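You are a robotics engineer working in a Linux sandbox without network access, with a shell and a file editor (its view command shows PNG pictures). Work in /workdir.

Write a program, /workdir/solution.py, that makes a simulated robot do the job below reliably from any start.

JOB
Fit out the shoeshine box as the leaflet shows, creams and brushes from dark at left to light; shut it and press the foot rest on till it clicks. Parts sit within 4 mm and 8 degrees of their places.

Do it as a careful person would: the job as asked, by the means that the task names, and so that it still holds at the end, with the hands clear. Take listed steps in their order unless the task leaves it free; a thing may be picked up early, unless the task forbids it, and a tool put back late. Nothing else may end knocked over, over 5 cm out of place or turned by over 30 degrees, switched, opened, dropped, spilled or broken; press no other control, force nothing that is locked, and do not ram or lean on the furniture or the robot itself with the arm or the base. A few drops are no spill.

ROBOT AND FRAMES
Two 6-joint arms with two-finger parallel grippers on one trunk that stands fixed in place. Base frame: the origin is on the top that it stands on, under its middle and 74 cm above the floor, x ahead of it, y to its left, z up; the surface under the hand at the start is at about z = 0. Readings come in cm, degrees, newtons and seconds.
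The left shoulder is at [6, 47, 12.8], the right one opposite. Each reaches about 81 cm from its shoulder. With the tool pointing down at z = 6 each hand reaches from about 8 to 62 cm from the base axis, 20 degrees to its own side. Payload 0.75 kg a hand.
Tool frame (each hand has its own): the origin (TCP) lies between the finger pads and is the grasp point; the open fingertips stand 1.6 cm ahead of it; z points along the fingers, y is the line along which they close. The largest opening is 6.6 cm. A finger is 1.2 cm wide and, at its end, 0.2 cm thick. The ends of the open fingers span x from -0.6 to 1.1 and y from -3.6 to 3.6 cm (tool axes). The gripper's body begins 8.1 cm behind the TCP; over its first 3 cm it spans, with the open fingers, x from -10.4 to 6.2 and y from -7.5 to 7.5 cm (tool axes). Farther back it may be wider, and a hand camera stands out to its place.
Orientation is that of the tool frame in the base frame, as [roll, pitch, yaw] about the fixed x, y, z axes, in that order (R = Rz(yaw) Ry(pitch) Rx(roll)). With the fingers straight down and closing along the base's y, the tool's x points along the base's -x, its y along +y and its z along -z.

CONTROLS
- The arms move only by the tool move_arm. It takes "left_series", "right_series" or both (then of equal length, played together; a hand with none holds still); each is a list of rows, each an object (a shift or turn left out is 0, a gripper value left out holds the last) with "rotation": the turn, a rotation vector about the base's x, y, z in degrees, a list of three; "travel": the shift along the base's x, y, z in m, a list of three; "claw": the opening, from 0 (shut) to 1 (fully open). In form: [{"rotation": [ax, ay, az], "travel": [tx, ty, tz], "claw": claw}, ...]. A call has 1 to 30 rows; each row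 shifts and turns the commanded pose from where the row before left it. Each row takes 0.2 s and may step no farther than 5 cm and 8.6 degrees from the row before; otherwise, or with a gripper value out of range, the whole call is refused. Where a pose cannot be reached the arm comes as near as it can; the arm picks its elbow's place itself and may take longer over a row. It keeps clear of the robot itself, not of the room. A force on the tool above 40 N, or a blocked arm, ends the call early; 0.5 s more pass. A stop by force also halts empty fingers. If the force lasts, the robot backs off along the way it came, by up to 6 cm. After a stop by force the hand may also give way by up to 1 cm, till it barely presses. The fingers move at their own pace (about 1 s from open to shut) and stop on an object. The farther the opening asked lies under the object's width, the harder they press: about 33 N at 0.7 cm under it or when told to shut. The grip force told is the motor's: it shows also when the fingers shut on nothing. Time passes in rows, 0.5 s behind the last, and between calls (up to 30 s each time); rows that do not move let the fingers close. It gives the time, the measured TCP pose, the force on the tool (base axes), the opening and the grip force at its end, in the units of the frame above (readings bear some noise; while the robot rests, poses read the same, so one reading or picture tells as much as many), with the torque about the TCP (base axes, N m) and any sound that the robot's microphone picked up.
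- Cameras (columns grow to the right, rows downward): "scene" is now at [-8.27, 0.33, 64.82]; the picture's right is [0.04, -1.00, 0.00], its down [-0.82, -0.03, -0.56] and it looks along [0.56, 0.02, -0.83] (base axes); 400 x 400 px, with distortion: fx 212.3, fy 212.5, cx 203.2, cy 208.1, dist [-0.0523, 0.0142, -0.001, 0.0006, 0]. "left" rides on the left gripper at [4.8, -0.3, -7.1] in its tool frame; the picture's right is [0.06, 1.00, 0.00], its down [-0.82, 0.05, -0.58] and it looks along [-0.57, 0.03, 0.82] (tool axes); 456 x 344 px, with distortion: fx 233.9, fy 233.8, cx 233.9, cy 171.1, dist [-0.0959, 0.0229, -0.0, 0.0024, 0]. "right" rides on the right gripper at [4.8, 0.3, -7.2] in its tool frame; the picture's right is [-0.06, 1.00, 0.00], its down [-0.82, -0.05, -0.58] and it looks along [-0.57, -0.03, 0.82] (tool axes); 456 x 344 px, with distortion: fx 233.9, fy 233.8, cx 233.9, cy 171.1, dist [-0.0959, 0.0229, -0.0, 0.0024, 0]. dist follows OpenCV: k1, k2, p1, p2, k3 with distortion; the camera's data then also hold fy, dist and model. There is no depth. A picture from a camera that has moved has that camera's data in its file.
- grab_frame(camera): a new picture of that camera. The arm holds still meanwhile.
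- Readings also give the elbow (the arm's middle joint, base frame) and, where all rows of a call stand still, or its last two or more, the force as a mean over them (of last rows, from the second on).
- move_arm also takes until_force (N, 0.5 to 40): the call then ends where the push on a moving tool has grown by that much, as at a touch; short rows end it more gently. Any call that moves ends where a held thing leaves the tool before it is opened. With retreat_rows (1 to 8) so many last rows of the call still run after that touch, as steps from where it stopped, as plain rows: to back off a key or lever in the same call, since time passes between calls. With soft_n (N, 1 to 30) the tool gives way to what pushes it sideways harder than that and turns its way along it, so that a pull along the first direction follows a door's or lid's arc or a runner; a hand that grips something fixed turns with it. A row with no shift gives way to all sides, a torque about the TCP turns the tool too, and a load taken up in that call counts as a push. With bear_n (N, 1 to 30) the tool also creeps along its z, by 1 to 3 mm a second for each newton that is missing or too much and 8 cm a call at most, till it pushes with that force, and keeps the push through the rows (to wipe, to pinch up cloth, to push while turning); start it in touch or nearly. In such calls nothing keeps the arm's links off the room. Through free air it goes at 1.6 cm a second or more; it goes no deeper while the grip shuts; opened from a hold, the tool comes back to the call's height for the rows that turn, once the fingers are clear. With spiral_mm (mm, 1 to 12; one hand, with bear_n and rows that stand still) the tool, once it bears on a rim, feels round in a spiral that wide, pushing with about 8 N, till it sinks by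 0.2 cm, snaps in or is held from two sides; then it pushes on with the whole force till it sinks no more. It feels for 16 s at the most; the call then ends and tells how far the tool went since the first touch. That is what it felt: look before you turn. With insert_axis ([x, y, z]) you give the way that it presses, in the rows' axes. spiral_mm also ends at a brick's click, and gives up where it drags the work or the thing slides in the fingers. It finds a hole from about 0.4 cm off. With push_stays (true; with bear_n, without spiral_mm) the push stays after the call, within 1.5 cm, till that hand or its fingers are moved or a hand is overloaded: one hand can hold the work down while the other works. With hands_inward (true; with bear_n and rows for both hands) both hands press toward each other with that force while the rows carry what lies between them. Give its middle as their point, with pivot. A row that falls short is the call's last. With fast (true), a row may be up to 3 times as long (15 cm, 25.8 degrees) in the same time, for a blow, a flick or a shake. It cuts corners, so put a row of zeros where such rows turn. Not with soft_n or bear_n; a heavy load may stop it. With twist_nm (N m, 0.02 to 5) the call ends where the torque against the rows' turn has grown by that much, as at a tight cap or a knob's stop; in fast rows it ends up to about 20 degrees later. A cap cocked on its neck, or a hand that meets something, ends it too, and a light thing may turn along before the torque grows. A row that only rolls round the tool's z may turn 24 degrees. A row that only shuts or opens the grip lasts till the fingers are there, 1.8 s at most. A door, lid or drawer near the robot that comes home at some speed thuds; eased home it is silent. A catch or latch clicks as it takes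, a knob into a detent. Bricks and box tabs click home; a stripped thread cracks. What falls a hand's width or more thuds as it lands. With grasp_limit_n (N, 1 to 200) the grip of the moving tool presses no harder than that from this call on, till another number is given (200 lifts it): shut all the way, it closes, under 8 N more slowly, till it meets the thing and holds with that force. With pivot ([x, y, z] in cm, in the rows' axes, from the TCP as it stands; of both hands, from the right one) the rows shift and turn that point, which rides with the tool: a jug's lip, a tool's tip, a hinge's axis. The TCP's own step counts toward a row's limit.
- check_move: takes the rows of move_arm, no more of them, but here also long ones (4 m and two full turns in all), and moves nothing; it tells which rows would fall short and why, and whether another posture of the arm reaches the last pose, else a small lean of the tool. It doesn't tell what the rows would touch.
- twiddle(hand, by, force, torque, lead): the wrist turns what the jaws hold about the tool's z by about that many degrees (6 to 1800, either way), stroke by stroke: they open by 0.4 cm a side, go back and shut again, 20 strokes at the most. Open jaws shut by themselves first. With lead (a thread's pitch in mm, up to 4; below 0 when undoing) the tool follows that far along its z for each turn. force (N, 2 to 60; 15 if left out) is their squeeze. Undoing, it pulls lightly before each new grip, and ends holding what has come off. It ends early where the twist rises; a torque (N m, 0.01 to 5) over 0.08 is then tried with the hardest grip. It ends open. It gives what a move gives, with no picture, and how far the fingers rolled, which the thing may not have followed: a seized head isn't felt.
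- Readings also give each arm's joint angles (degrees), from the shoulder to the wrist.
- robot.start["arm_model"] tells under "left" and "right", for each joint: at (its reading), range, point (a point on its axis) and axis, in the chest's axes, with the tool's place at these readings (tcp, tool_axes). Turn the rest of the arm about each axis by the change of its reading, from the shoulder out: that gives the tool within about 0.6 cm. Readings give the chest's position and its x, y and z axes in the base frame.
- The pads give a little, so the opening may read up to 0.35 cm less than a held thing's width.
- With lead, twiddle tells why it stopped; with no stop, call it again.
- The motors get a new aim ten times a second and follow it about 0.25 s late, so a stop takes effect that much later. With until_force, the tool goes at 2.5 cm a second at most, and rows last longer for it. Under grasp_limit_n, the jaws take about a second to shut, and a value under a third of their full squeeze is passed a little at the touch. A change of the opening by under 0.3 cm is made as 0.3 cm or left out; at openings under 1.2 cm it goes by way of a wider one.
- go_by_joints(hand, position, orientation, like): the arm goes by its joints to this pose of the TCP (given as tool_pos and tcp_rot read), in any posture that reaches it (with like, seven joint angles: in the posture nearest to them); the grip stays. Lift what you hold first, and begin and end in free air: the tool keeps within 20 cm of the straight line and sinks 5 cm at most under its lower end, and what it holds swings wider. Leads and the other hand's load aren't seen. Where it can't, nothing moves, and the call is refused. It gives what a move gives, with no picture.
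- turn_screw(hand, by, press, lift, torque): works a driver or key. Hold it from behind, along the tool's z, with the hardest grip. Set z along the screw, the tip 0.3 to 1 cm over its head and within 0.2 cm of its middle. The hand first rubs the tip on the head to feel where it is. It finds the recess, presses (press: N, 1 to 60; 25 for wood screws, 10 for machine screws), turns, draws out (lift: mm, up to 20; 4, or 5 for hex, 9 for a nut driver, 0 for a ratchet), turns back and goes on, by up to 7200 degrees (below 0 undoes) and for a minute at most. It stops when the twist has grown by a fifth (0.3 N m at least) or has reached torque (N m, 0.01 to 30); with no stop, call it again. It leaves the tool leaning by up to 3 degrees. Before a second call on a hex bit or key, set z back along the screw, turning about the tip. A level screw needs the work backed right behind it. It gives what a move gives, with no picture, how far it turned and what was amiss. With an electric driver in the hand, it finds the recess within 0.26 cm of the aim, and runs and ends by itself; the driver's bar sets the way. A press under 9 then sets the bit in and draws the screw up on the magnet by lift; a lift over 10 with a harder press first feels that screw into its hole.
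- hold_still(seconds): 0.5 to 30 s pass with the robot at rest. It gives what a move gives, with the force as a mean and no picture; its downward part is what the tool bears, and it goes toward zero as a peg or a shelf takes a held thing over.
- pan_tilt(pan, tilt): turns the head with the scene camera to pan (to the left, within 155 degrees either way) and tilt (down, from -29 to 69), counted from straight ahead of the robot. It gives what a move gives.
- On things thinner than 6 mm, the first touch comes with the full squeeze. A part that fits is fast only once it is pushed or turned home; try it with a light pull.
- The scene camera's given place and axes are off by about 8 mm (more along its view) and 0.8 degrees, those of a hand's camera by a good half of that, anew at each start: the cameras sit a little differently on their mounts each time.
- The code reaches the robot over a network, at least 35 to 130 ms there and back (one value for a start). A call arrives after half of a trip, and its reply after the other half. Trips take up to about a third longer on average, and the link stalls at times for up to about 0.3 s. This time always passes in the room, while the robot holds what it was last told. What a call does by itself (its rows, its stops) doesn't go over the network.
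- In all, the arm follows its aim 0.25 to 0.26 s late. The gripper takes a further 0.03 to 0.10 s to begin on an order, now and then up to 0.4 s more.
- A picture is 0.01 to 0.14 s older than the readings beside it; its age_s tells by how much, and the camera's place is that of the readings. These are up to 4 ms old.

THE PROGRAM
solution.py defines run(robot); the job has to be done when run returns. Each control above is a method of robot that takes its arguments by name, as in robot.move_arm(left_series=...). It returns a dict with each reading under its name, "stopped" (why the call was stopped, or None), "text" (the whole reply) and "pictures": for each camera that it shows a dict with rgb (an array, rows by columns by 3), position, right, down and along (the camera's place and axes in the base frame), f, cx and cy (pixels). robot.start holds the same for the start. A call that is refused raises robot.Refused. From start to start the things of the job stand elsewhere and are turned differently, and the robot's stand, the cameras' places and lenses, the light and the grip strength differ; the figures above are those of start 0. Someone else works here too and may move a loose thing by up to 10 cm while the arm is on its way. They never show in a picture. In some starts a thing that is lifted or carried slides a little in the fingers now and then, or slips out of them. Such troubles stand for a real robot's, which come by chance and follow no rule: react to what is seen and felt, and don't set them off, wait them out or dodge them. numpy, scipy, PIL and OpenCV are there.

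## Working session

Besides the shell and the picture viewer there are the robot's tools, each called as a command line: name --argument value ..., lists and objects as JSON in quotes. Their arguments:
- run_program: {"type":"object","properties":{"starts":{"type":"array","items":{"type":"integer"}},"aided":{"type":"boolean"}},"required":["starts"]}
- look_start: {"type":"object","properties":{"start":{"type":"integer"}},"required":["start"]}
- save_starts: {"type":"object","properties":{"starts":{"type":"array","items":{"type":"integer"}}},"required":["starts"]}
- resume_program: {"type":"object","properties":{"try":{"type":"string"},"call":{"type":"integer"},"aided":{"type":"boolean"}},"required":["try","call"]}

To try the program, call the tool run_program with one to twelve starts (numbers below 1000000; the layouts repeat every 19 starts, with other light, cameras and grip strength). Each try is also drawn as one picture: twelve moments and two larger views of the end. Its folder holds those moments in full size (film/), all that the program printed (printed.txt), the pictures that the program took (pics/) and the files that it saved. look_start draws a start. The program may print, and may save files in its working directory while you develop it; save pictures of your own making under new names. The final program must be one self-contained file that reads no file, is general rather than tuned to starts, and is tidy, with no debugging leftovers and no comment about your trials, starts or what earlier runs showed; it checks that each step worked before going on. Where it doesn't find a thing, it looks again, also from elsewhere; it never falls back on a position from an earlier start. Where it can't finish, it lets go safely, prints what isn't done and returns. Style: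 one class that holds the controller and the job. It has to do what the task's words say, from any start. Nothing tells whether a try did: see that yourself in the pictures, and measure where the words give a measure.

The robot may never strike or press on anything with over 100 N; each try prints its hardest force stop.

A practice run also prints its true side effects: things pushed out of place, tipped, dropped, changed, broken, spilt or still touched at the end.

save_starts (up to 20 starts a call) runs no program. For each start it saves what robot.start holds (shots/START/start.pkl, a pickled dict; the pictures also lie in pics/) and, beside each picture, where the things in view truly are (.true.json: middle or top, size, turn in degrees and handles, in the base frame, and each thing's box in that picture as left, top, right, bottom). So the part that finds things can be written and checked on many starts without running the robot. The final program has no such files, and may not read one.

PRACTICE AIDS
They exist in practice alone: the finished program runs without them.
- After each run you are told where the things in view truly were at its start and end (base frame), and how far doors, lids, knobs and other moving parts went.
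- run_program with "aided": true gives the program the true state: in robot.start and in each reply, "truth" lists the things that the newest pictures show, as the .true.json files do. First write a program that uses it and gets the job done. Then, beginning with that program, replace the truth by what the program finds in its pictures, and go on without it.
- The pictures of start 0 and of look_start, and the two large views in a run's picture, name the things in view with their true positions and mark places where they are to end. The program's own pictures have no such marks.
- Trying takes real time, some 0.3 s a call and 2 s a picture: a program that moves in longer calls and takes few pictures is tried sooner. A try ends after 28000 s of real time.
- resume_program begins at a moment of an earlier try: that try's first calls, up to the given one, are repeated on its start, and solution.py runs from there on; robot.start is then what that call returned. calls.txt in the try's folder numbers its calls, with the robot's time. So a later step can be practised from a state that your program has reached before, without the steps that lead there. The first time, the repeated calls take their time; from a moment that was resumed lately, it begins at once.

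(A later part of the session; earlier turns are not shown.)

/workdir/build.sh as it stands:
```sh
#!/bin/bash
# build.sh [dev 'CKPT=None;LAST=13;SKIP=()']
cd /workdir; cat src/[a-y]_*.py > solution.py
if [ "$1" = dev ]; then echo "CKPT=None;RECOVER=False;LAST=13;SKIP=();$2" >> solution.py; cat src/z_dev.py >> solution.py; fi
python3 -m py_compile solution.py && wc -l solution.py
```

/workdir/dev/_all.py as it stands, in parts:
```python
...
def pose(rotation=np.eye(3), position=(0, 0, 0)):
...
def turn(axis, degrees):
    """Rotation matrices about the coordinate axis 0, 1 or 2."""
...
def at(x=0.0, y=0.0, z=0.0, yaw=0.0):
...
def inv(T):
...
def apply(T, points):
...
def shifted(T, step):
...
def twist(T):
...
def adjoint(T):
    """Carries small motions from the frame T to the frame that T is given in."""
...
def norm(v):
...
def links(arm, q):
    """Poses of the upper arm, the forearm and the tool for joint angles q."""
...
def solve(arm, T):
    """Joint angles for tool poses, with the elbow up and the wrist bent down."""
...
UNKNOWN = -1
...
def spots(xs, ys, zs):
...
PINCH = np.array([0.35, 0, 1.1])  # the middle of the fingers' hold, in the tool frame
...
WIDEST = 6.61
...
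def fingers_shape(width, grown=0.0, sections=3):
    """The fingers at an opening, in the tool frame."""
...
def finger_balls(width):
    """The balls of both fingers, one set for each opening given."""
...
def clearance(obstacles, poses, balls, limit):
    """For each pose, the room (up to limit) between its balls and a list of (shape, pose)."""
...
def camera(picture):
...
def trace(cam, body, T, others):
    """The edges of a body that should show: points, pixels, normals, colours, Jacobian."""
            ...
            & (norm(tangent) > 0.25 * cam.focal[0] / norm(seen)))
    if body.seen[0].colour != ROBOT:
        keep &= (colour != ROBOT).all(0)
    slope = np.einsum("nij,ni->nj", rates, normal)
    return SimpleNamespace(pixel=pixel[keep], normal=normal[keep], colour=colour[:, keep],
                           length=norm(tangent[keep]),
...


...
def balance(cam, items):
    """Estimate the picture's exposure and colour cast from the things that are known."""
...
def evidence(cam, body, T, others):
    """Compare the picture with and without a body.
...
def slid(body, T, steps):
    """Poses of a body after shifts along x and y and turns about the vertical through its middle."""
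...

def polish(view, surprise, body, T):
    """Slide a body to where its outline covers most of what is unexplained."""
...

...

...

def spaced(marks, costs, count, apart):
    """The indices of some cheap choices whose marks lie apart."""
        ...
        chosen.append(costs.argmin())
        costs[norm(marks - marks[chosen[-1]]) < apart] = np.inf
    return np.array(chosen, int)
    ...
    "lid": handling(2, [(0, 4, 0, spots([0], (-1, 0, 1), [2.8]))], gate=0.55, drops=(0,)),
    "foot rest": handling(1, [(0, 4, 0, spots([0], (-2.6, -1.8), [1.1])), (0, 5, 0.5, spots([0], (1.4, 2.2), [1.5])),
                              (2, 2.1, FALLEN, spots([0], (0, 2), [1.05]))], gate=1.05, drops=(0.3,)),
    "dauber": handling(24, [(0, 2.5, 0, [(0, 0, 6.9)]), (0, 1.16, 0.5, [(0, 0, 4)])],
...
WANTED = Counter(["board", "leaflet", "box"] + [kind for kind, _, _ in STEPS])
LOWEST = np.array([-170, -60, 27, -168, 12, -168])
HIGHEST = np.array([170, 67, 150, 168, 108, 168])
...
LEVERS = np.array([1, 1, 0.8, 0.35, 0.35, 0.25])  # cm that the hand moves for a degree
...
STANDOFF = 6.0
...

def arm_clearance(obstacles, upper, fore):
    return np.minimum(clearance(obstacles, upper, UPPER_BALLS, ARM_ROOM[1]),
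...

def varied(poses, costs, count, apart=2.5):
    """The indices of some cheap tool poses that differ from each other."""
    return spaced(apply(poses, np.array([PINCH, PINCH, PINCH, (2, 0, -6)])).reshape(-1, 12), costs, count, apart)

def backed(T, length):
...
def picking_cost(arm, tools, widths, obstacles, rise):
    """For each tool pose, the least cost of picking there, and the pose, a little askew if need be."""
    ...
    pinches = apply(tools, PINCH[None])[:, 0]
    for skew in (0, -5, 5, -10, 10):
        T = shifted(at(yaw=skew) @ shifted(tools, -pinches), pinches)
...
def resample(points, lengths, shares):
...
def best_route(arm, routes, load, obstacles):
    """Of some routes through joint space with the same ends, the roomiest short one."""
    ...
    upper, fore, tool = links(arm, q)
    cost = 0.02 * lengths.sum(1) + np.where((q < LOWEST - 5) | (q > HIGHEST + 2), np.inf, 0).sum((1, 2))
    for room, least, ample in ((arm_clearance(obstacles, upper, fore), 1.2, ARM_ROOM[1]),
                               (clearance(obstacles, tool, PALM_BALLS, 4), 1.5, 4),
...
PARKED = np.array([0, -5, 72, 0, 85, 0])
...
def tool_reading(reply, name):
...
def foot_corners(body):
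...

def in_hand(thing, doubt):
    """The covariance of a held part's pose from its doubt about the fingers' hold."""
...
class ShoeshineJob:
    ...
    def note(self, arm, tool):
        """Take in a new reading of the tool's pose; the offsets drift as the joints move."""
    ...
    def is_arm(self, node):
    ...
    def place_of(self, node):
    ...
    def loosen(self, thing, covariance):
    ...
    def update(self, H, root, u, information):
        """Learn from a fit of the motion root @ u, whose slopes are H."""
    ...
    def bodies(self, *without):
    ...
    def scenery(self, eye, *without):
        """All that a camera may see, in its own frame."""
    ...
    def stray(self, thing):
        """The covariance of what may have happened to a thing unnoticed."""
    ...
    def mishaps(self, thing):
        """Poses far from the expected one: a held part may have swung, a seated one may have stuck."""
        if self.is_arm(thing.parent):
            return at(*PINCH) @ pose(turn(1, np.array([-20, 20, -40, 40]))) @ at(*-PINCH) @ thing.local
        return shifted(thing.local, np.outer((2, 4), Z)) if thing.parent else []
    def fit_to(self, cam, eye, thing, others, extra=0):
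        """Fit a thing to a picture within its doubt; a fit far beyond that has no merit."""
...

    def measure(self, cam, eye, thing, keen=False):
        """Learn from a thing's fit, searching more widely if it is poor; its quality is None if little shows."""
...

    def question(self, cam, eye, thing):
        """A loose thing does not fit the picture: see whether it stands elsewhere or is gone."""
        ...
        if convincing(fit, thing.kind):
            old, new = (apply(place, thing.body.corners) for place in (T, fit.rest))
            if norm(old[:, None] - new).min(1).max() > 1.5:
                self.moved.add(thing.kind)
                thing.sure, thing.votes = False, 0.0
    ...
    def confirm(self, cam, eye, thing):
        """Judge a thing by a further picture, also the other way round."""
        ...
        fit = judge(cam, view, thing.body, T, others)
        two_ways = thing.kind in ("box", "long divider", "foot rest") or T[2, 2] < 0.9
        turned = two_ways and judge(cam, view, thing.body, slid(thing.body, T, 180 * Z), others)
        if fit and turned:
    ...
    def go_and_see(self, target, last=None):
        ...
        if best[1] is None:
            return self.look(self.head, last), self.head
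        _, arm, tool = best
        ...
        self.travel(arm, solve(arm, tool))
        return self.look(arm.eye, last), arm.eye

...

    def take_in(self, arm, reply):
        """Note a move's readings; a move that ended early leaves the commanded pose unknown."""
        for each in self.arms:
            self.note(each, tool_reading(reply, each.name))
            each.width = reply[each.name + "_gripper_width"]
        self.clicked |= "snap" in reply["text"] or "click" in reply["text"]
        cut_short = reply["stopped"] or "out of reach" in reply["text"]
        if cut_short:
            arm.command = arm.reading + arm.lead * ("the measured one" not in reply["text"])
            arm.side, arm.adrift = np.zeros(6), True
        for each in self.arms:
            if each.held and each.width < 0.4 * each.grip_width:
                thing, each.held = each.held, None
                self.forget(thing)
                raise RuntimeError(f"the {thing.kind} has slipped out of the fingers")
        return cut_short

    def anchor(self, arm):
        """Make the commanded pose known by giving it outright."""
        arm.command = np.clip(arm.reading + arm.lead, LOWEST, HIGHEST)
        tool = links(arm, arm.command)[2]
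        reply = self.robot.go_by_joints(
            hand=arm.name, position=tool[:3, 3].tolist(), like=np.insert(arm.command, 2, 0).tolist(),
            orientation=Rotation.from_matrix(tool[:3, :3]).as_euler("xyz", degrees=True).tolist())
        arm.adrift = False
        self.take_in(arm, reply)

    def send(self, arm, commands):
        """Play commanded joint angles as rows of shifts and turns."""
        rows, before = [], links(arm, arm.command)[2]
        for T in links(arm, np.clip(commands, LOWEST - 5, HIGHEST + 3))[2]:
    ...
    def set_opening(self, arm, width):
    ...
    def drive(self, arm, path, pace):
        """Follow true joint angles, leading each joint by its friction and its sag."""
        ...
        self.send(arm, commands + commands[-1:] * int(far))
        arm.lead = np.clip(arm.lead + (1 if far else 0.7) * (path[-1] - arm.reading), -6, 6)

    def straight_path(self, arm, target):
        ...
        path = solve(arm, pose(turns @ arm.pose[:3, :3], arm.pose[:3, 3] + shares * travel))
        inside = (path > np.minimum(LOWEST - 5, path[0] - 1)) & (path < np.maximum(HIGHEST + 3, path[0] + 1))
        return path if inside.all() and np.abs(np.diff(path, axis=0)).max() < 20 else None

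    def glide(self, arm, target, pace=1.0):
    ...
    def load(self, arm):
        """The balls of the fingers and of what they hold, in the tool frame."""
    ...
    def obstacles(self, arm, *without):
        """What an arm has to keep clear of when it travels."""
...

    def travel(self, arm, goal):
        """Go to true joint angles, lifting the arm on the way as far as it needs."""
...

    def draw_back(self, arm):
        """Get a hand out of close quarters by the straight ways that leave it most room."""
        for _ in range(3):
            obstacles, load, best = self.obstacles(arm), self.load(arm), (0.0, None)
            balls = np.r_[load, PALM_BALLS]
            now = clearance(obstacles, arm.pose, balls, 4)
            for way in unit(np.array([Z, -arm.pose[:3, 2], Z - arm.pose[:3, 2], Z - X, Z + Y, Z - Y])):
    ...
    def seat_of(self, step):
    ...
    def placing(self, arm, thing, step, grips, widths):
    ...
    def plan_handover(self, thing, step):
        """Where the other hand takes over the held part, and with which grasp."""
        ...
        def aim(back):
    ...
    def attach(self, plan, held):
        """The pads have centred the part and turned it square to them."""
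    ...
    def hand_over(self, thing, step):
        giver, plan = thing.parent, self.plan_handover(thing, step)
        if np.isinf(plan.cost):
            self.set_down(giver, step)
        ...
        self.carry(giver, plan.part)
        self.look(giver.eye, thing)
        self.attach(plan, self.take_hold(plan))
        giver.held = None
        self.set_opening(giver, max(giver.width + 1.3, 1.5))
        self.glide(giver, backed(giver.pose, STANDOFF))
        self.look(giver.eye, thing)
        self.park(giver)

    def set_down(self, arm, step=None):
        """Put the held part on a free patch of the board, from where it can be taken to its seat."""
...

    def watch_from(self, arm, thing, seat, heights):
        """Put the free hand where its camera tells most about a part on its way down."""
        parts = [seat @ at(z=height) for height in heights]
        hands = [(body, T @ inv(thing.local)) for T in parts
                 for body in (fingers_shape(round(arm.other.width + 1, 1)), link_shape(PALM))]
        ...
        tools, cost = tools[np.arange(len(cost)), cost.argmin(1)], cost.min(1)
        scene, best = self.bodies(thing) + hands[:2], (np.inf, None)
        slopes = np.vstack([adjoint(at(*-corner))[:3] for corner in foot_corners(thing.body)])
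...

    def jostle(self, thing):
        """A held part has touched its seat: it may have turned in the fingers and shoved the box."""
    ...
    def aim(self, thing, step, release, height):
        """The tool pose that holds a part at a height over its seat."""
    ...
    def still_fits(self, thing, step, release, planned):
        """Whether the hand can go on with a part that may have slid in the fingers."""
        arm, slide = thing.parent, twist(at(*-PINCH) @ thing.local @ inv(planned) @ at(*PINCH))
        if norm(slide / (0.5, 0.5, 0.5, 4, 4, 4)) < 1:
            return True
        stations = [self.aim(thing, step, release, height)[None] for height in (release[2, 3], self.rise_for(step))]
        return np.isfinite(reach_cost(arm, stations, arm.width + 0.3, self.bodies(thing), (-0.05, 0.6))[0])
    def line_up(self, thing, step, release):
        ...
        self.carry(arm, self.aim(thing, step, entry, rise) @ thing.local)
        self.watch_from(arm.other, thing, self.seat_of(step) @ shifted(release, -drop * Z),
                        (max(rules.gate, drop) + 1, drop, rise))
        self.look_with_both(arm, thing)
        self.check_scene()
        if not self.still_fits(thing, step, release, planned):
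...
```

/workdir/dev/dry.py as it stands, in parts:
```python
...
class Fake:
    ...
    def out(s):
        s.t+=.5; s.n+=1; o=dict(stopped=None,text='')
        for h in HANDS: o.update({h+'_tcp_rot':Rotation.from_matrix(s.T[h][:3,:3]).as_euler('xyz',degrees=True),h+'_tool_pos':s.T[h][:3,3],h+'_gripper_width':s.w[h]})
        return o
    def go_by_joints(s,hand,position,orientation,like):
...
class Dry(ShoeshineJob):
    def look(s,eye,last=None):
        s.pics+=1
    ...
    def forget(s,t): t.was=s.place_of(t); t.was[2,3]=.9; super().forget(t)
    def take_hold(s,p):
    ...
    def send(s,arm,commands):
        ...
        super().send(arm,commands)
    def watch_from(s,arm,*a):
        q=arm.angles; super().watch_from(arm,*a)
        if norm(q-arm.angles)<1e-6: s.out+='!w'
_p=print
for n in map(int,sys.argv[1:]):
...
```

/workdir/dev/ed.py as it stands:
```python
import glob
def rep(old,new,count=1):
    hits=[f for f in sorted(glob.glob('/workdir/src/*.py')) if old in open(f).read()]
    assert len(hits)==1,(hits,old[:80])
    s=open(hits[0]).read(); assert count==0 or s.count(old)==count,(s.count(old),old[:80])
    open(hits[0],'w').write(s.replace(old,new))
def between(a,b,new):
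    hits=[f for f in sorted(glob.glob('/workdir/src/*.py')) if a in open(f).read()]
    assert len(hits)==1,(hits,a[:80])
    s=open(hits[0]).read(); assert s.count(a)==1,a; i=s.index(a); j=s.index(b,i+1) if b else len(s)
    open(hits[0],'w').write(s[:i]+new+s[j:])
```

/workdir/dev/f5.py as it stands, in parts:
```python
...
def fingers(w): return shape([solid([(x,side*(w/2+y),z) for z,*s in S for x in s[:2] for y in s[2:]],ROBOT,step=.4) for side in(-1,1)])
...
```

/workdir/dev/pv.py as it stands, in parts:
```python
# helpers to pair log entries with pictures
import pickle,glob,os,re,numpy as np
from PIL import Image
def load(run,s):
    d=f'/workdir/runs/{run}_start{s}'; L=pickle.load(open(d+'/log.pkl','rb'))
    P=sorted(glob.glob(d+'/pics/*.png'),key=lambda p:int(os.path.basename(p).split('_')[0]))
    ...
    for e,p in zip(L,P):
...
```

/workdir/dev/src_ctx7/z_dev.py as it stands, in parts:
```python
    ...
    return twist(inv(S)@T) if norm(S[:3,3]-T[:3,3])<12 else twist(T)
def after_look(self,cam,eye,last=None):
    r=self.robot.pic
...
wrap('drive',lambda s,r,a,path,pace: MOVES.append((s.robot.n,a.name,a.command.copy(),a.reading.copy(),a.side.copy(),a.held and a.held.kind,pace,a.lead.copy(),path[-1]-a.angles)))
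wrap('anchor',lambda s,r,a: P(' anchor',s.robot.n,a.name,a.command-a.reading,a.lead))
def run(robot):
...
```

```bash
cd /workdir/dev
cat > p1.py <<'E'
from ed import *
# ---- W1 vision
rep('''    if body.seen[0].colour != ROBOT:
        keep &= (colour != ROBOT).all(0)
''','''    if body.seen[0].colour != ROBOT:
        colour[(colour == ROBOT) & (depth > norm(seen) + 3)] = UNKNOWN
        keep &= (colour != ROBOT).all(0)
''')
rep('''at(*PINCH) @ pose(turn(1, np.array([-20, 20, -40, 40]))) @ at(*-PINCH) @ thing.local''',
    '''at(*PINCH) @ pose(turn(1, np.outer((1, -1), (20, 40, 60, 80)).ravel())) @ at(*-PINCH) @ thing.local''')
between('''    def measure(self, cam, eye, thing, keen=False):''','''    def question(self''','''    def wide_fit(self, cam, eye, thing, others, starts, bar):
        """The best fit from some poses with much doubt, if it beats a bar and the colours agree."""
        start, fits = thing.local, []
        for thing.local in starts:
            fits.append(self.fit_to(cam, eye, thing, others, self.stray(thing)))
        thing.local = start
        fit = max((f for f in fits if f and f.amount > 10), key=lambda f: f.merit - 0.01 * f.leap, default=None)
        if not fit or fit.merit - 0.01 * fit.leap < bar:
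            return None
        old, new = (evidence(cam, thing.body, T, others).gain
                    for T in (inv(self.place_of(eye)) @ self.place_of(thing), fit.pose))
        return fit if new > old - 0.15 else None

    def measure(self, cam, eye, thing, keen=False):
        """Learn from a thing's fit, searching more widely if it is poor; its quality is None if little shows.

        A held part is searched for widely only in a keen look, which is one from the side."""
        others = self.scenery(eye, thing)
        fit = self.fit_to(cam, eye, thing, others)
        merit = fit.merit if fit else 0.0
        if keen if self.is_arm(thing.parent) else fit and fit.amount > 10 and merit < 0.42:
            starts = (thing.local, *(self.mishaps(thing) if keen and merit < 0.42 else ()))
            if wider := self.wide_fit(cam, eye, thing, others, starts, max(0.44, merit + 0.1)):
                fit, merit, thing.local = wider, wider.merit, wider.start
                self.loosen(thing, self.stray(thing))
        if merit > 0.33:
            self.update(fit.slopes, fit.root, fit.u, fit.information)
        thing.quality = merit * (merit > 0.33) if fit and fit.amount > 8 else None

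    def look(self, eye, last=None, keen=False):
        """Take a picture and measure all things in it, the surest first and the one that matters last."""
        cam = camera(self.robot.grab_frame(camera=eye.name)["pictures"][eye.name])
        if eye is self.head:
            eye.local, eye.given = cam.given @ inv(eye.given) @ eye.local, cam.given
        else:
            self.note(eye.parent, cam.given @ inv(eye.parent.mount))
        balance(cam, self.scenery(eye))
        for thing in sorted(self.things[1:], key=lambda t: (t is last, t.kind != "box", -norm(t.body.half))):
            self.measure(cam, eye, thing, keen and thing is last)
        for thing in [thing for thing in self.things[2:] if thing.parent is None and thing.kind in WANTED]:
            if thing.quality == 0:
                self.question(cam, eye, thing)
            elif thing.quality and not thing.sure and eye is not self.head:
                self.confirm(cam, eye, thing)
        return cam

''')
rep('''            old, new = (apply(place, thing.body.corners) for place in (T, fit.rest))
            if norm(old[:, None] - new).min(1).max() > 1.5:
''','''            if apart(thing.body, T, fit.rest) > 1.5:
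''')
rep('''def polish(view''','''def apart(body, first, second):
    """How far two poses of a body differ, leaving aside turns in which it looks the same."""
    return norm(apply(first, body.corners)[:, None] - apply(second, body.corners)).min(1).max()


def polish(view''')
rep('''def spaced(marks, costs, count, apart):''','''def spaced(marks, costs, count, gap):''')
rep('''marks[chosen[-1]]) < apart]''','''marks[chosen[-1]]) < gap]''')
rep('''def varied(poses, costs, count, apart=2.5):''','''def varied(poses, costs, count, gap=2.5):''')
rep('''.reshape(-1, 12), costs, count, apart)''','''.reshape(-1, 12), costs, count, gap)''')
rep('''        two_ways = thing.kind in ("box", "long divider", "foot rest") or T[2, 2] < 0.9
''','''        two_ways = apart(thing.body, T, slid(thing.body, T, 180 * Z)) > 0.6
''')
rep('''return self.look(self.head, last), self.head''','''return self.look(self.head, last, keen=True), self.head''')
rep('''return self.look(arm.eye, last), arm.eye''','''return self.look(arm.eye, last, keen=True), arm.eye''')
# ---- W2
rep('''[(0, 4, 0, spots([0], (-2.6, -1.8), [1.1])), (0, 5, 0.5, spots([0], (1.4, 2.2), [1.5])),
                              (2, 2.1''','''[(0, 4, 0, spots([0], (-2.6, -1.8, -1), [1.1])), (0, 4.2, 0.3, [(0, -0.2, 1.1)]),
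                              (2, 2.1''')
rep('''for skew in (0, -5, 5, -10, 10):''','''for skew in (0, -5, 5, -10, 10, -15, 15):''')
# ---- W4, W5
between('''    def take_in(self, arm, reply):''','''    def send(self''','''    def take_in(self, arm, reply):
        """Note a move's readings; a move that ended early leaves the commanded poses in doubt."""
        stopped, short = reply["stopped"], "out of reach" in reply["text"]
        for each in self.arms:
            self.note(each, tool_reading(reply, each.name))
            each.width = reply[each.name + "_gripper_width"]
            if stopped or short and each is arm:
                each.command, each.side, each.adrift = each.reading + each.lead * (not stopped), np.zeros(6), True
        self.clicked |= "snap" in reply["text"] or "click" in reply["text"]
        for each in self.arms:
            if each.held and each.width < 0.4 * each.grip_width:
                thing, each.held = each.held, None
                self.forget(thing)
                raise RuntimeError(f"the {thing.kind} has slipped out of the fingers")
        return stopped or short

    def anchor(self, arm):
        """In free air, make the commanded pose known by giving it outright; the wrist has to stay bent down."""
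        command = np.clip(arm.reading + arm.lead, LOWEST, HIGHEST)
        tool = links(arm, command)[2]
        for _ in range(3):
            reply = self.robot.go_by_joints(
                hand=arm.name, position=tool[:3, 3].tolist(), like=np.insert(command, 2, 0).tolist(),
                orientation=Rotation.from_matrix(tool[:3, :3]).as_euler("xyz", degrees=True).tolist())
            arm.command, arm.adrift = command, reply[arm.name + "_joint angles"][5] < 0
            self.take_in(arm, reply)
            if not arm.adrift:
                return

''')
rep('''        arm.lead = np.clip(arm.lead + (1 if far else 0.7) * (path[-1] - arm.reading), -6, 6)
''','''        miss = path[-1] - arm.reading
        if np.abs(miss).max() > 3 and not arm.adrift:
            arm.adrift = True
            raise RuntimeError(f"the {arm.name} arm is held back")
        arm.lead = np.clip(arm.lead + (1 if far else 0.7) * miss, -3, 3)
''')
between('''    def travel(self, arm, goal):''','''    def draw_back(self''','''    def route_to(self, arm, goal):
        """A way to true joint angles that lifts the arm as far as it needs, or None."""
        lifts = np.outer((0, 5, 11, 19, 32), np.eye(6)[1])
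        routes = [(arm.angles, arm.angles - a, goal - b, goal) for a in lifts for b in lifts]
        away = np.r_[PARKED[:3], (arm.angles + goal)[3:] / 2]
        detours = [(arm.angles, arm.angles - a, away, goal - b, goal) for a in lifts[::2] for b in lifts[::2]]
        for choices in (routes, detours):
            if (route := best_route(arm, np.array(choices), self.load(arm), self.obstacles(arm))) is not None:
                return route
        return None

    def travel(self, arm, goal):
        route = self.route_to(arm, goal)
        if route is None:
            self.draw_back(arm)
            route = self.route_to(arm, goal)
        if route is None:
            raise RuntimeError(f"no free way for the {arm.name} arm")
        lengths = norm(np.diff(route, axis=0) * LEVERS)
        self.drive(arm, resample(route, lengths, np.linspace(0, 1, 120)), 3.0)

    def park(self, arm):
        goal = PARKED + np.clip(arm.angles, -60, 60) * (0, 0, 0, 0.5, 0, 1)
        if norm((goal - arm.angles)[:3]) > 8:
            self.travel(arm, goal)
        if arm.adrift:
            self.anchor(arm)

    def raise_arms(self):
        for arm in self.arms:
            for goal in (np.r_[arm.angles[0], PARKED[1:3], arm.angles[3:]], PARKED):
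                self.drive(arm, np.linspace(arm.angles, goal, 20), 3.0)

''')
rep('''    cost = 0.02 * lengths.sum(1) + np.where((q < LOWEST - 5) | (q > HIGHEST + 2), np.inf, 0).sum((1, 2))
''','''    cost = 0.02 * lengths.sum(1) + np.where(in_range(q, q[0, 0]).all(1), 0, np.inf)
''')
rep('''def arm_clearance(''','''def in_range(q, start):
    """Whether joint angles keep to their ranges, or at least get no worse than at the start."""
    return ((q > np.minimum(LOWEST - 5, start - 1)) & (q < np.maximum(HIGHEST + 3, start + 1))).all(-1)


def arm_clearance(''')
rep('''        inside = (path > np.minimum(LOWEST - 5, path[0] - 1)) & (path < np.maximum(HIGHEST + 3, path[0] + 1))
        return path if inside.all() and''','''        return path if in_range(path, path[0]).all() and''')
# ---- W9
rep('''        for _ in range(3):
            error = (apply(aim(0), PINCH) - apply(arm.pose, PINCH))[0]
            if norm(error) > 0.15:
''','''        for allowed in (1.8, 1.0, 0.7):
            error = (apply(aim(0), PINCH) - apply(arm.pose, PINCH))[0]
            if norm(error) > allowed:
                self.glide(arm, backed(arm.pose, STANDOFF / 2))
                thing.sure = thing.parent is not None
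                raise RuntimeError(f"the fingers do not get around the {thing.kind}")
            if norm(error) > 0.15:
''')
# ---- watching
rep('''        self.look(giver.eye, thing)
        self.attach(plan, self.take_hold(plan))
''','''        self.look(giver.eye, thing)
        if self.setbacks or not thing.quality:
            self.watch(thing, step, [plan.part])
        if has_slid(thing, planned):
            return
        self.attach(plan, self.take_hold(plan))
''')
rep('''        giver, plan = thing.parent, self.plan_handover(thing, step)
''','''        """Pass a part to the other hand, unless it is seen to have slid in the fingers."""
        giver, planned, plan = thing.parent, thing.local, self.plan_handover(thing, step)
''')
rep('''def in_hand(thing, doubt):''','''def has_slid(thing, planned):
    return norm(twist(at(*-PINCH) @ thing.local @ inv(planned) @ at(*PINCH)) / (0.5, 0.5, 0.5, 4, 4, 4)) > 1


def in_hand(thing, doubt):''')
rep('''        arm, slide = thing.parent, twist(at(*-PINCH) @ thing.local @ inv(planned) @ at(*PINCH))
        if norm(slide / (0.5, 0.5, 0.5, 4, 4, 4)) < 1:
            return True
''','''        if not has_slid(thing, planned):
            return True
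        arm = thing.parent
''')
between('''    def watch_from(self''','''        hands = [''','''    def watch_posts(self, arm, thing, parts):
        """Poses for the free hand, the best first, from which its camera tells most about a held part."""
''')
between('''        scene, best = self.bodies(thing) + hands[:2]''','''    def jostle(self''','''        scene, choices = self.bodies(thing) + hands[:2], varied(tools, cost, 30, 5)
        slopes = np.vstack([adjoint(at(*-corner))[:3] for corner in foot_corners(thing.body)])
        known = np.linalg.inv(in_hand(thing, (0.3, 0.1, 0.3, 1.5, 3, 1.5)))
        totals = np.full(len(cost), np.inf)
        for k in choices:
            W = inv(tools[k] @ arm.eye.local)
            others = [(body, W @ T) for body, T in scene] + [(fingers_shape(WIDEST), inv(arm.eye.local))]
            edges = trace(arm.lens, thing.body, W @ parts[0], others)
            doubt = np.linalg.inv(known + (edges.jacobian.T * np.minimum(edges.length * 0.02, 0.2)) @ edges.jacobian)
            totals[k] = cost[k] + 15 * np.sqrt(np.trace(slopes @ doubt @ slopes.T) / 4)
        return tools[varied(tools, totals, 4, 12)]

    def watch(self, thing, step, parts):
        """Look at a held part from the side; the free hand stays where it can follow it to some poses."""
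        arm = thing.parent
        self.set_opening(arm.other, WIDEST)
        for tool in self.watch_posts(arm.other, thing, parts):
            if self.route_to(arm.other, solve(arm.other, tool)) is not None:
                self.travel(arm.other, solve(arm.other, tool))
                self.look_with_both(arm, thing)
                if thing.quality:
                    return
        self.set_down(arm, step)
        raise RuntimeError(f"the {thing.kind} is not to be made out in the fingers")

    def look_with_both(self, arm, thing):
        """Look from the side and from the hand that has the part; the view from the side counts."""
        self.look(arm.other.eye, thing, keen=True)
        quality = thing.quality
        self.look(arm.eye, thing)
        thing.quality = thing.quality if quality is None else quality

''')
rep('''        self.watch_from(arm.other, thing, self.seat_of(step) @ shifted(release, -drop * Z),
                        (max(rules.gate, drop) + 1, drop, rise))
        self.look_with_both(arm, thing)
''','''        self.watch(thing, step, [self.seat_of(step) @ shifted(release, (height - drop) * Z)
                                 for height in (max(rules.gate, drop) + 1, drop, rise)])
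''')
rep('''def after_look(self,cam,eye,last=None):''','''def after_look(self,cam,eye,last=None,keen=False):''')
rep('''wrap('anchor',lambda s,r,a: P(' anchor',s.robot.n,a.name,a.command-a.reading,a.lead))''','''wrap('anchor',lambda s,r,a: P(' anchor',s.robot.n,a.name,a.command-a.reading,a.lead,s.robot.last[a.name+'_joint angles']))
wrap('wide_fit',lambda s,r,cam,eye,t,*a: r and t.kind in WANTED and P('  wide',s.robot.n,eye.name,t.kind,'q%.2f leap %.1f'%(r.quality,r.leap),twist(inv(inv(s.place_of(eye))@s.place_of(t))@r.pose)))''')
E
python3 p1.py && cd .. && ./build.sh && cd dev && python3 - <<'E'
s=open('dry.py').read()
s=s.replace("def look(s,eye,last=None):","def look(s,eye,last=None,keen=False):")
s=s.replace("h+'_gripper_width':s.w[h]})","h+'_gripper_width':s.w[h],h+'_joint angles':[1]*7})")
i=s.index("    def watch_from"); j=s.index("_p=print")
s=s[:i]+"""    def watch_posts(s,*a):
        r=super().watch_posts(*a)
        if len(r)<3: s.out+='!w%d'%len(r)
        return r
"""+s[j:]
open('dry.py','w').write(s)
E
(JIT=.1 python3 dry.py 0 8 13 5 > o1.txt 2>&1 &) ; JIT=.1 python3 dry.py 2 7 11 16; sleep 5; cat o1.txt
```

```text
2144 solution.py
2  0:RL(5.1) 1:L(1.0 d1.5) 2:L(0.0) 3:L(0.9 d1.5) 4:LRLR(8.7 d0.5) 5:L(0.3) 6:L(0.9 d0.5) 7:LR(4.8 d0.7) 8:L(1.4 d0.7) 9:R(0.0) 10:[no way to get the foot] 10:[no way to get the foot] 10:[no way to get the foot] 10:[no way to get the foot] 10:[no way to get the foot] 10:[no way to get the foot] 10:[no way to get the foot] 10:[no way to get the foot] 10:[no way to get the foot] FAIL | arm 1.9@1 palm 1.4@3 t 491 pics 130 cpu 45
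7  0:RL(5.2) 1:LRLR(7.9) 2:L(0.2) 3:LR(5.6 d1.5) 4:LRLR(8.7 d0.5) 5:L(0.8) 6:L(0.9 d0.5) 7:LR(4.6 d0.7) 8:L(1.4 d0.7) 9:R(0.0) 10:L(3.6) 11:L(0.2) 12:L(0.2) 13:LR!w2(3.9) | arm 2.4@5 palm 0.8@10 t 765 pics 177 cpu 51
11  0:RL(5.0) 1:LRLR(7.9) 2:L(0.2) 3:LR(4.0 d1.5) 4:LRLR(8.7 d0.5) 5:L(0.7) 6:L(0.9 d0.5) 7:LR(4.9 d0.7) 8:L(1.4 d0.7) 9:R(0.0) 10:[no way to get the foot] 10:[no way to get the foot] 10:[no way to get the foot] 10:[no way to get the foot] 10:[no way to get the foot] 10:[no way to get the foot] 10:[no way to get the foot] 10:[no way to get the foot] 10:[no way to get the foot] FAIL | arm 2.5@2 palm 1.2@3 t 598 pics 146 cpu 31
16  0:RL(5.1) 1:LRLR(7.9) 2:L(0.1) 3:LR(4.0 d1.5) 4:LRLR(8.7 d0.5) 5:L(0.7) 6:L(0.9 d0.5) 7:LR(5.1 d0.7) 8:L(1.4 d0.7) 9:R(0.0) 10:[no way to get the foot] 10:[no way to get the foot] 10:[no way to get the foot] 10:[no way to get the foot] 10:[no way to get the foot] 10:[no way to get the foot] 10:[no way to get the foot] 10:[no way to get the foot] 10:[no way to get the foot] FAIL | arm 2.9@2 palm 1.2@3 t 590 pics 146 cpu 37
0  0:RL(5.1) 1:LRLR(7.9) 2:L(0.2) 3:LR(4.0 d1.5) 4:LRLR(8.7 d0.5) 5:L(0.7) 6:L(0.9 d0.5) 7:LR(4.7 d0.7) 8:L(1.4 d0.7) 9:R(0.0) 10:L(3.6) 11:L(0.2) 12:L(0.2) 13:LR!w2(3.9) | arm 2.6@2 palm 0.8@10 t 764 pics 177 cpu 65
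8  0:RL(5.5) 1:LRLR(7.9) 2:L(0.8 d1.5) 3:LR(5.4 d1.5) 4:LRLR(8.7 d0.5) 5:L(2.3 d0.5) 6:L(1.1 d0.5) 7:LR(4.5 d0.7) 8:L(2.0 d1.1) 9:R(0.0) 10:[no way to get the foot] 10:[no way to get the foot] 10:[no way to get the foot] 10:[no way to get the foot] 10:[no way to get the foot] 10:[no way to get the foot] 10:[no way to get the foot] 10:[no way to get the foot] 10:[no way to get the foot] FAIL | arm 1.1@5 palm 1.2@0 t 608 pics 146 cpu 37
13  0:RL(5.5) 1:LRLR(7.9) 2:L(0.8 d1.5) 3:LR(5.3 d1.5) 4:LRLR(8.7 d0.5) 5:L(2.2 d0.5) 6:L(1.1 d0.5) 7:LR(5.1 d0.7) 8:L(2.1 d1.1) 9:R(0.0) 10:[no way to get the foot] 10:[no way to get the foot] 10:[no way to get the foot] 10:[no way to get the foot] 10:[no way to get the foot] 10:[no way to get the foot] 10:[no way to get the foot] 10:[no way to get the foot] 10:[no way to get the foot] FAIL | arm 1.2@5 palm 0.6@3 t 602 pics 146 cpu 30
5  0:RL(5.3) 1:LRLR(7.9) 2:L(0.2) 3:LR(4.0 d1.5) 4:LRLR(8.7 d0.5) 5:L(0.7) 6:L(0.9 d0.5) 7:LR(4.9 d0.7) 8:L(1.4 d0.7) 9:R(0.0) 10:[no way to get the foot] 10:[no way to get the foot] 10:[no way to get the foot] 10:[no way to get the foot] 10:[no way to get the foot] 10:[no way to get the foot] 10:[no way to get the foot] 10:[no way to get the foot] 10:[no way to get the foot] FAIL | arm 2.8@2 palm 1.2@3 t 598 pics 146 cpu 36
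```

```bash
cd /workdir/dev && for s in 17 21 32; do grep -A7 "^STEP 10" ../runs/018_start$s/dev.txt | grep "plan\|holds" | head -2; done; for s in 11 12 13 14; do grep -A7 "^STEP 10" ../runs/017_start$s/dev.txt | grep "plan\|holds" | head -2; done; cat > s4.py <<'E'
from rp import *
import glob
n=[int(l.split()[-5]) for l in open('/workdir/runs/018_start17/dev.txt') if l.startswith('STEP 10')][0]
j=restore('018',17,n); t=j.thing('foot rest'); arm=j.arms[0]; T=j.place_of(t); print(twist(T))
obs=j.bodies(t)
for y in (-2.6,-1.8,-1,-.2,.6):
  for flip in (0,180):
    row=[]
    for lean in range(10,75,5):
        best=None
        G=pose(np.roll(np.eye(3),-1,0)@turn(1,np.arange(0,360,5))@turn(2,flip),(0,y,1.1))@at(*-PINCH)
        k=np.argmax(G[:,:3,2]@np.array([0,-np.sin(np.radians(lean)),-np.cos(np.radians(lean))])); g=G[k][None]
        c,w=picking_cost(arm,T@g,np.array([4.]),obs,3.2); p,_=j.placing(arm,t,10,g,np.array([4.]))
        own=clearance([(t.body,at())],g,finger_balls(np.array([4.7])),1)[0]
        row.append('%4.1f/%3.1f/%.2f'%(c[0],p[0],own))
    print(y,flip,' '.join(row))
E
python3 s4.py
```

```text
 plan left 1.36 p[63.9 26.1  3.2] z[ 0.   -0.87 -0.5 ] cam[-0.   0.5 -0.9] [ -4.  62.  45. -62.  79. 103.]
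 holds 534 left width 5.12 miss [-0.12 -0.01  0.02  0.13 -0.12  0.15]
 plan left 1.30 p[63.5 25.7  3.2] z[-0.01 -0.87 -0.5 ] cam[ 0.   0.5 -0.9] [ -4.  61.  46. -62.  78. 103.]
 holds 441 left width 5.12 miss [-0.04 -0.06 -0.06  0.1   0.05  0.17]
 plan left 7.93 p[63.3 25.5  3.2] z[-0.01 -0.87 -0.5 ] cam[ 0.   0.5 -0.9] [ -4.  61.  47. -62.  78. 104.]
 holds 970 left width 5.11 miss [-0.05  0.04 -0.01  0.08  0.12 -0.18]
[63.94 23.16  0.87  0.    0.01  0.2 ]
-2.6 0  inf/inf/0.36  inf/inf/0.36  inf/inf/0.36  inf/inf/0.36  inf/inf/0.35  inf/inf/0.35  inf/0.2/0.35  inf/0.1/0.35  inf/0.1/0.35  inf/0.1/0.36  inf/0.1/0.36  inf/0.1/0.36  inf/0.1/0.36
-2.6 180  inf/inf/0.36  inf/inf/0.35  inf/inf/0.35  inf/inf/0.35  inf/inf/0.35  inf/0.8/0.35  inf/0.1/0.35  inf/0.1/0.35  inf/0.1/0.35  inf/0.5/0.35  inf/inf/0.35  inf/inf/0.35  inf/inf/0.34
-1.8 0  inf/inf/0.28  inf/inf/0.28  inf/inf/0.28  inf/inf/0.27  inf/inf/0.27  inf/0.8/0.27  inf/0.1/0.27  inf/0.1/0.27  inf/0.1/0.28  inf/0.1/0.28  inf/0.1/0.28  inf/0.1/0.28  inf/0.1/0.28
-1.8 180  inf/inf/0.27  inf/inf/0.27  inf/inf/0.27  inf/inf/0.26  inf/inf/0.26  inf/0.3/0.26  inf/0.1/0.26  inf/0.1/0.27  inf/0.1/0.27  inf/0.5/0.27  inf/inf/0.27  inf/inf/0.26  inf/inf/0.26
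-1 0  inf/inf/0.20  inf/inf/0.19  inf/inf/0.19  inf/inf/0.19  inf/inf/0.19  inf/0.3/0.19  inf/0.1/0.20  inf/0.1/0.20  inf/0.1/0.19  inf/0.1/0.19  1.6/0.1/0.19  inf/0.1/0.19  inf/0.1/0.19
-1 180  inf/inf/0.19  inf/inf/0.19  inf/inf/0.18  inf/inf/0.18  inf/inf/0.18  inf/0.1/0.19  inf/0.1/0.19  inf/0.1/0.18  inf/0.1/0.18  inf/0.5/0.18  inf/inf/0.18  inf/inf/0.18  inf/inf/0.18
-0.2 0  inf/inf/0.11  inf/inf/0.11  inf/inf/0.11  inf/inf/0.11  inf/inf/0.10  inf/0.1/0.12  inf/0.1/0.12  inf/0.1/0.11  inf/0.1/0.11  1.0/0.1/0.11  1.6/0.1/0.11  inf/0.1/0.11  inf/0.1/0.11
-0.2 180  inf/inf/0.11  inf/inf/0.10  inf/inf/0.10  inf/inf/0.10  inf/0.6/0.11  inf/0.1/0.11  inf/0.1/0.10  inf/0.1/0.10  inf/0.1/0.10  inf/0.4/0.10  inf/inf/0.10  inf/inf/0.10  inf/inf/0.10
0.6 0  inf/inf/0.03  inf/inf/0.03  inf/inf/0.02  inf/inf/0.02  inf/0.6/0.04  inf/0.1/0.04  inf/0.1/0.03  1.5/0.1/0.03  0.9/0.1/0.03  0.7/0.1/0.03  2.8/0.1/0.03  inf/0.1/0.03  inf/0.1/0.04
0.6 180  inf/inf/0.02  inf/inf/0.02  inf/inf/0.02  inf/inf/0.03  inf/0.2/0.03  inf/0.1/0.02  inf/0.1/0.02  inf/0.1/0.02  inf/0.1/0.02  inf/0.1/0.02  inf/0.9/0.02  inf/inf/0.04  inf/inf/0.04
```

```bash
cd /workdir/dev && awk '/^STEP 10/{f=1} f' ../runs/018_start32/dev.txt | grep -v "wiggle\|nudge" | head -48 | cut -c1-190; grep -n -i "foot" ../runs/018_start32/printed.txt | head; python3 - <<'E'
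from rp import *
for s in (17,21,32):
    L=load('018',s)
    e=[e for e in L if e['step']==10][:3]
    for x in e:
        print(s,x['n'],[(t['centre'],t['yaw'],t.get('tilt')) for t in x['truth'] if 'foot' in t['name']],[twist(T).round(2) for i,T,q in est(x,'foot rest')])
E
```

```text
STEP 10 foot rest call 961 clock 1660.3 cpu 195
 plan left 7.93 p[63.3 25.5  3.2] z[-0.01 -0.87 -0.5 ] cam[ 0.   0.5 -0.9] [ -4.  61.  47. -62.  78. 104.]
  look 964 scene box 0.66 | None None bad: []
  look 965 left box 0.75 | q 0.63 [63.26 22.46  0.84  0.22 -0.   -0.82] bad: []
  look 967 left box 0.79 | q 0.68 [63.25 22.46  0.84  0.27 -0.06 -0.75] bad: []
 holds 970 left width 5.11 miss [-0.05  0.04 -0.01  0.08  0.12 -0.18]
  look 972 left box 0.68 | q 0.73 [63.07 22.49  3.08  0.73  0.37 -0.42] bad: []
 way 4.67 p[-0.   3.   2.3] z[-0.   -0.87 -0.5 ] cam[ 0.   0.5 -0.9] -> p[ 0.  -2.8 -0. ] z[0.   0.5  0.87] cam[ 0.  -0.9  0.5] at [ 40.  -2.  22. -36.  25.  -5.]
  look 974 left box None | q 0.59 [ 39.87  -1.5   21.88 -33.99  25.12  -4.65] bad: []
 plan right 4.67 p[40.  -3.9 23.4] z[0.34 0.87 0.36] cam[ 0.3 -0.5  0.9] [ 43.  23. 114. 155.  72.  41.]
  look 977 right box None | q 0.46 [  6.83   0.5    9.63 -36.86 -50.95 164.98] bad: []
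  look 979 right box 0.54 | q 0.51 [  6.79   0.48   9.68 -36.74 -51.   165.2 ] bad: []
 holds 981 right width 4.25 miss [ 0.12  0.06 -0.03  0.09  0.08  0.23]
  look 984 left box None | q 0.67 [  6.73   0.33   9.68 -36.36 -48.05 166.6 ] bad: []
 way 1.54 p[-0.  -2.7 -0.1] z[0.01 0.53 0.85] cam[-0.  -0.8  0.5] -> p[-0.   0.6  2.4] z[ 0.    0.87 -0.5 ] cam[ 0.  -0.5 -0.9] at [ 41.   6.  16. -74.  -5. -13.]
  look 987 right box 0.74 | q 0.55 [   6.03   -7.16    3.53    7.01 -104.86  132.35] bad: []
 plan left 1.54 p[41.1  8.7 15.5] z[ 0.14 -0.3  -0.94] cam[-0.2 -0.9  0.3] [ -45.   21.   78.   -7.   64. -124.]
  look 990 left box 0.76 | q 0.56 [   6.09   -7.36    3.46    6.93 -105.33  132.07] bad: []
  look 992 left box 0.80 | q 0.68 [   6.1    -7.4     3.44    6.91 -105.26  132.2 ] bad: []
 holds 997 left width 5.11 miss [ 0.05 -0.05 -0.16  0.08  0.47 -0.42]
  look 1000 right box 0.47 | q 0.58 [   6.21   -7.43    3.24    5.45 -107.17  131.47] bad: []
 put left [0.  0.  0.3 0.  0.  0. ] p[46.7 -1.7 14.7] z[-0.03 -0.88 -0.47] cam[ 0.   0.5 -0.9] [-37.  38.  70. -67.  51.  90.]
  look 1006 left box None | q 0.35 [ 0.48  1.02  5.61  3.45  1.39 -1.5 ] bad: []
  look 1007 right box 0.59 | q 0.00 [ 0.47  1.03  5.62  3.39  1.42 -1.52] bad: ['foot rest']
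    glide 1008 [ 0.62  0.57  2.25 -0.49 -0.54 -0.47] F [2.8, -6.0, 12.0] 4.51
    glide 1009 [ 0.62  0.47  2.31 -0.52 -0.25 -0.64] F [3.8, -10.0, 8.2] 4.51
  look 1010 left box None | q 0.00 [ 0.71  0.47  2.35 -0.42 -0.38 -0.72] bad: ['foot rest']
  look 1011 right box 0.56 | q 0.00 [ 0.71  0.47  2.35 -0.44 -0.38 -0.72] bad: ['foot rest']
    glide 1012 [ 0.6   0.41  2.28  0.32 -0.1  -0.77] F [-0.6, -4.1, 13.0] 4.51
  look 1016 left box None | q 0.00 [ 0.28  0.2   0.41  0.78  0.02 -0.32] bad: ['foot rest']
  look 1017 right box 0.57 | q 0.00 [ 0.27  0.23  0.4   0.76 -0.02 -0.23] bad: ['foot rest']
  look 1019 left box None | q 0.40 [0.17 0.4  0.19 3.29 0.37 0.11] bad: []
  look 1020 right box 0.58 | q 0.00 [0.17 0.41 0.18 3.29 0.36 0.16] bad: ['foot rest']
  look 1022 left box None | q 0.47 [ 0.15  0.17  0.02  1.08  0.16 -0.07] bad: []
  look 1023 right box 0.58 | q 0.00 [ 0.15  0.18  0.02  1.08  0.15 -0.04] bad: ['foot rest']
  felt True h -0.05 box [46.55 -0.89 -1.17]
  look 1027 left box None | q 0.36 [ 0.08 -0.11  0.12  0.02  0.79  0.2 ] bad: []
  look 1028 right box 0.58 | q 0.00 [ 0.07 -0.1   0.12  0.01  0.78  0.19] bad: ['foot rest']
  sits True 0.37 [ 0.07 -0.1   0.12  0.01  0.78  0.19]
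  look 1033 right box 0.74 | q 0.00 [ 0.08 -0.11  0.12  0.02  0.79  0.21] bad: ['foot rest']
    press 1037 [45.89 -1.21 15.59] F [5.7, 5.3, 0.7]
    press 1038 [45.84 -1.24 15.1 ] F [4.8, 7.1, 1.0]
    press 1039 [45.83 -1.23 14.74] F [5.0, 5.2, 1.3]
    press 1040 [45.8  -1.28 14.2 ] F [4.3, 5.6, 0.2]
    press 1041 [45.79 -1.27 13.83] F [5.0, 6.6, 1.5]
    press 1042 [45.84 -1.21 13.83] F [4.3, 4.8, 2.8]
    press 1043 [45.88 -1.22 13.8 ] F [3.6, 3.1, 5.1]
    press 1044 [45.87 -1.23 13.79] F [2.4, 3.1, 6.9]
4:Setback: the foot rest has not clicked
5:Setback: the foot rest is not on its seat
7:Setback: the foot rest does not sit right
8:Setback: the fingers missed the foot rest
9:Setback: the fingers missed the foot rest
10:Setback: the fingers missed the foot rest
11:Setback: the fingers missed the foot rest
12:Setback: the fingers missed the foot rest
13:Not in place: foot rest, dauber, dauber, shoe horn
17 529 [([63.3, 23.1, 2.3], 90.0, 0)] [array([63.94, 23.16,  0.87,  0.  ,  0.01,  0.2 ])]
17 530 [([63.3, 23.1, 2.3], 90.0, 0)] [array([63.95, 23.14,  0.88,  0.16,  0.01,  0.02])]
17 532 [([63.3, 23.1, 2.3], 90.0, 0)] [array([63.97, 23.17,  0.89,  0.18, -0.07,  0.05])]
21 436 [([63.3, 23.1, 2.3], 90.0, 0)] [array([63.49, 22.7 ,  0.87, -0.03,  0.03, -0.41])]
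21 437 [([63.3, 23.1, 2.3], 90.0, 0)] [array([63.48, 22.67,  0.87,  0.21,  0.01, -0.56])]
21 439 [([63.3, 23.1, 2.3], 90.0, 0)] [array([63.51, 22.71,  0.88,  0.3 , -0.06, -0.54])]
32 964 [([63.3, 23.1, 2.3], 90.0, 0)] [array([63.27, 22.49,  0.84, -0.06,  0.04, -0.71])]
32 965 [([63.3, 23.1, 2.3], 90.0, 0)] [array([63.26, 22.46,  0.84,  0.22, -0.  , -0.82])]
32 967 [([63.3, 23.1, 2.3], 90.0, 0)] [array([63.25, 22.46,  0.84,  0.27, -0.06, -0.75])]
```

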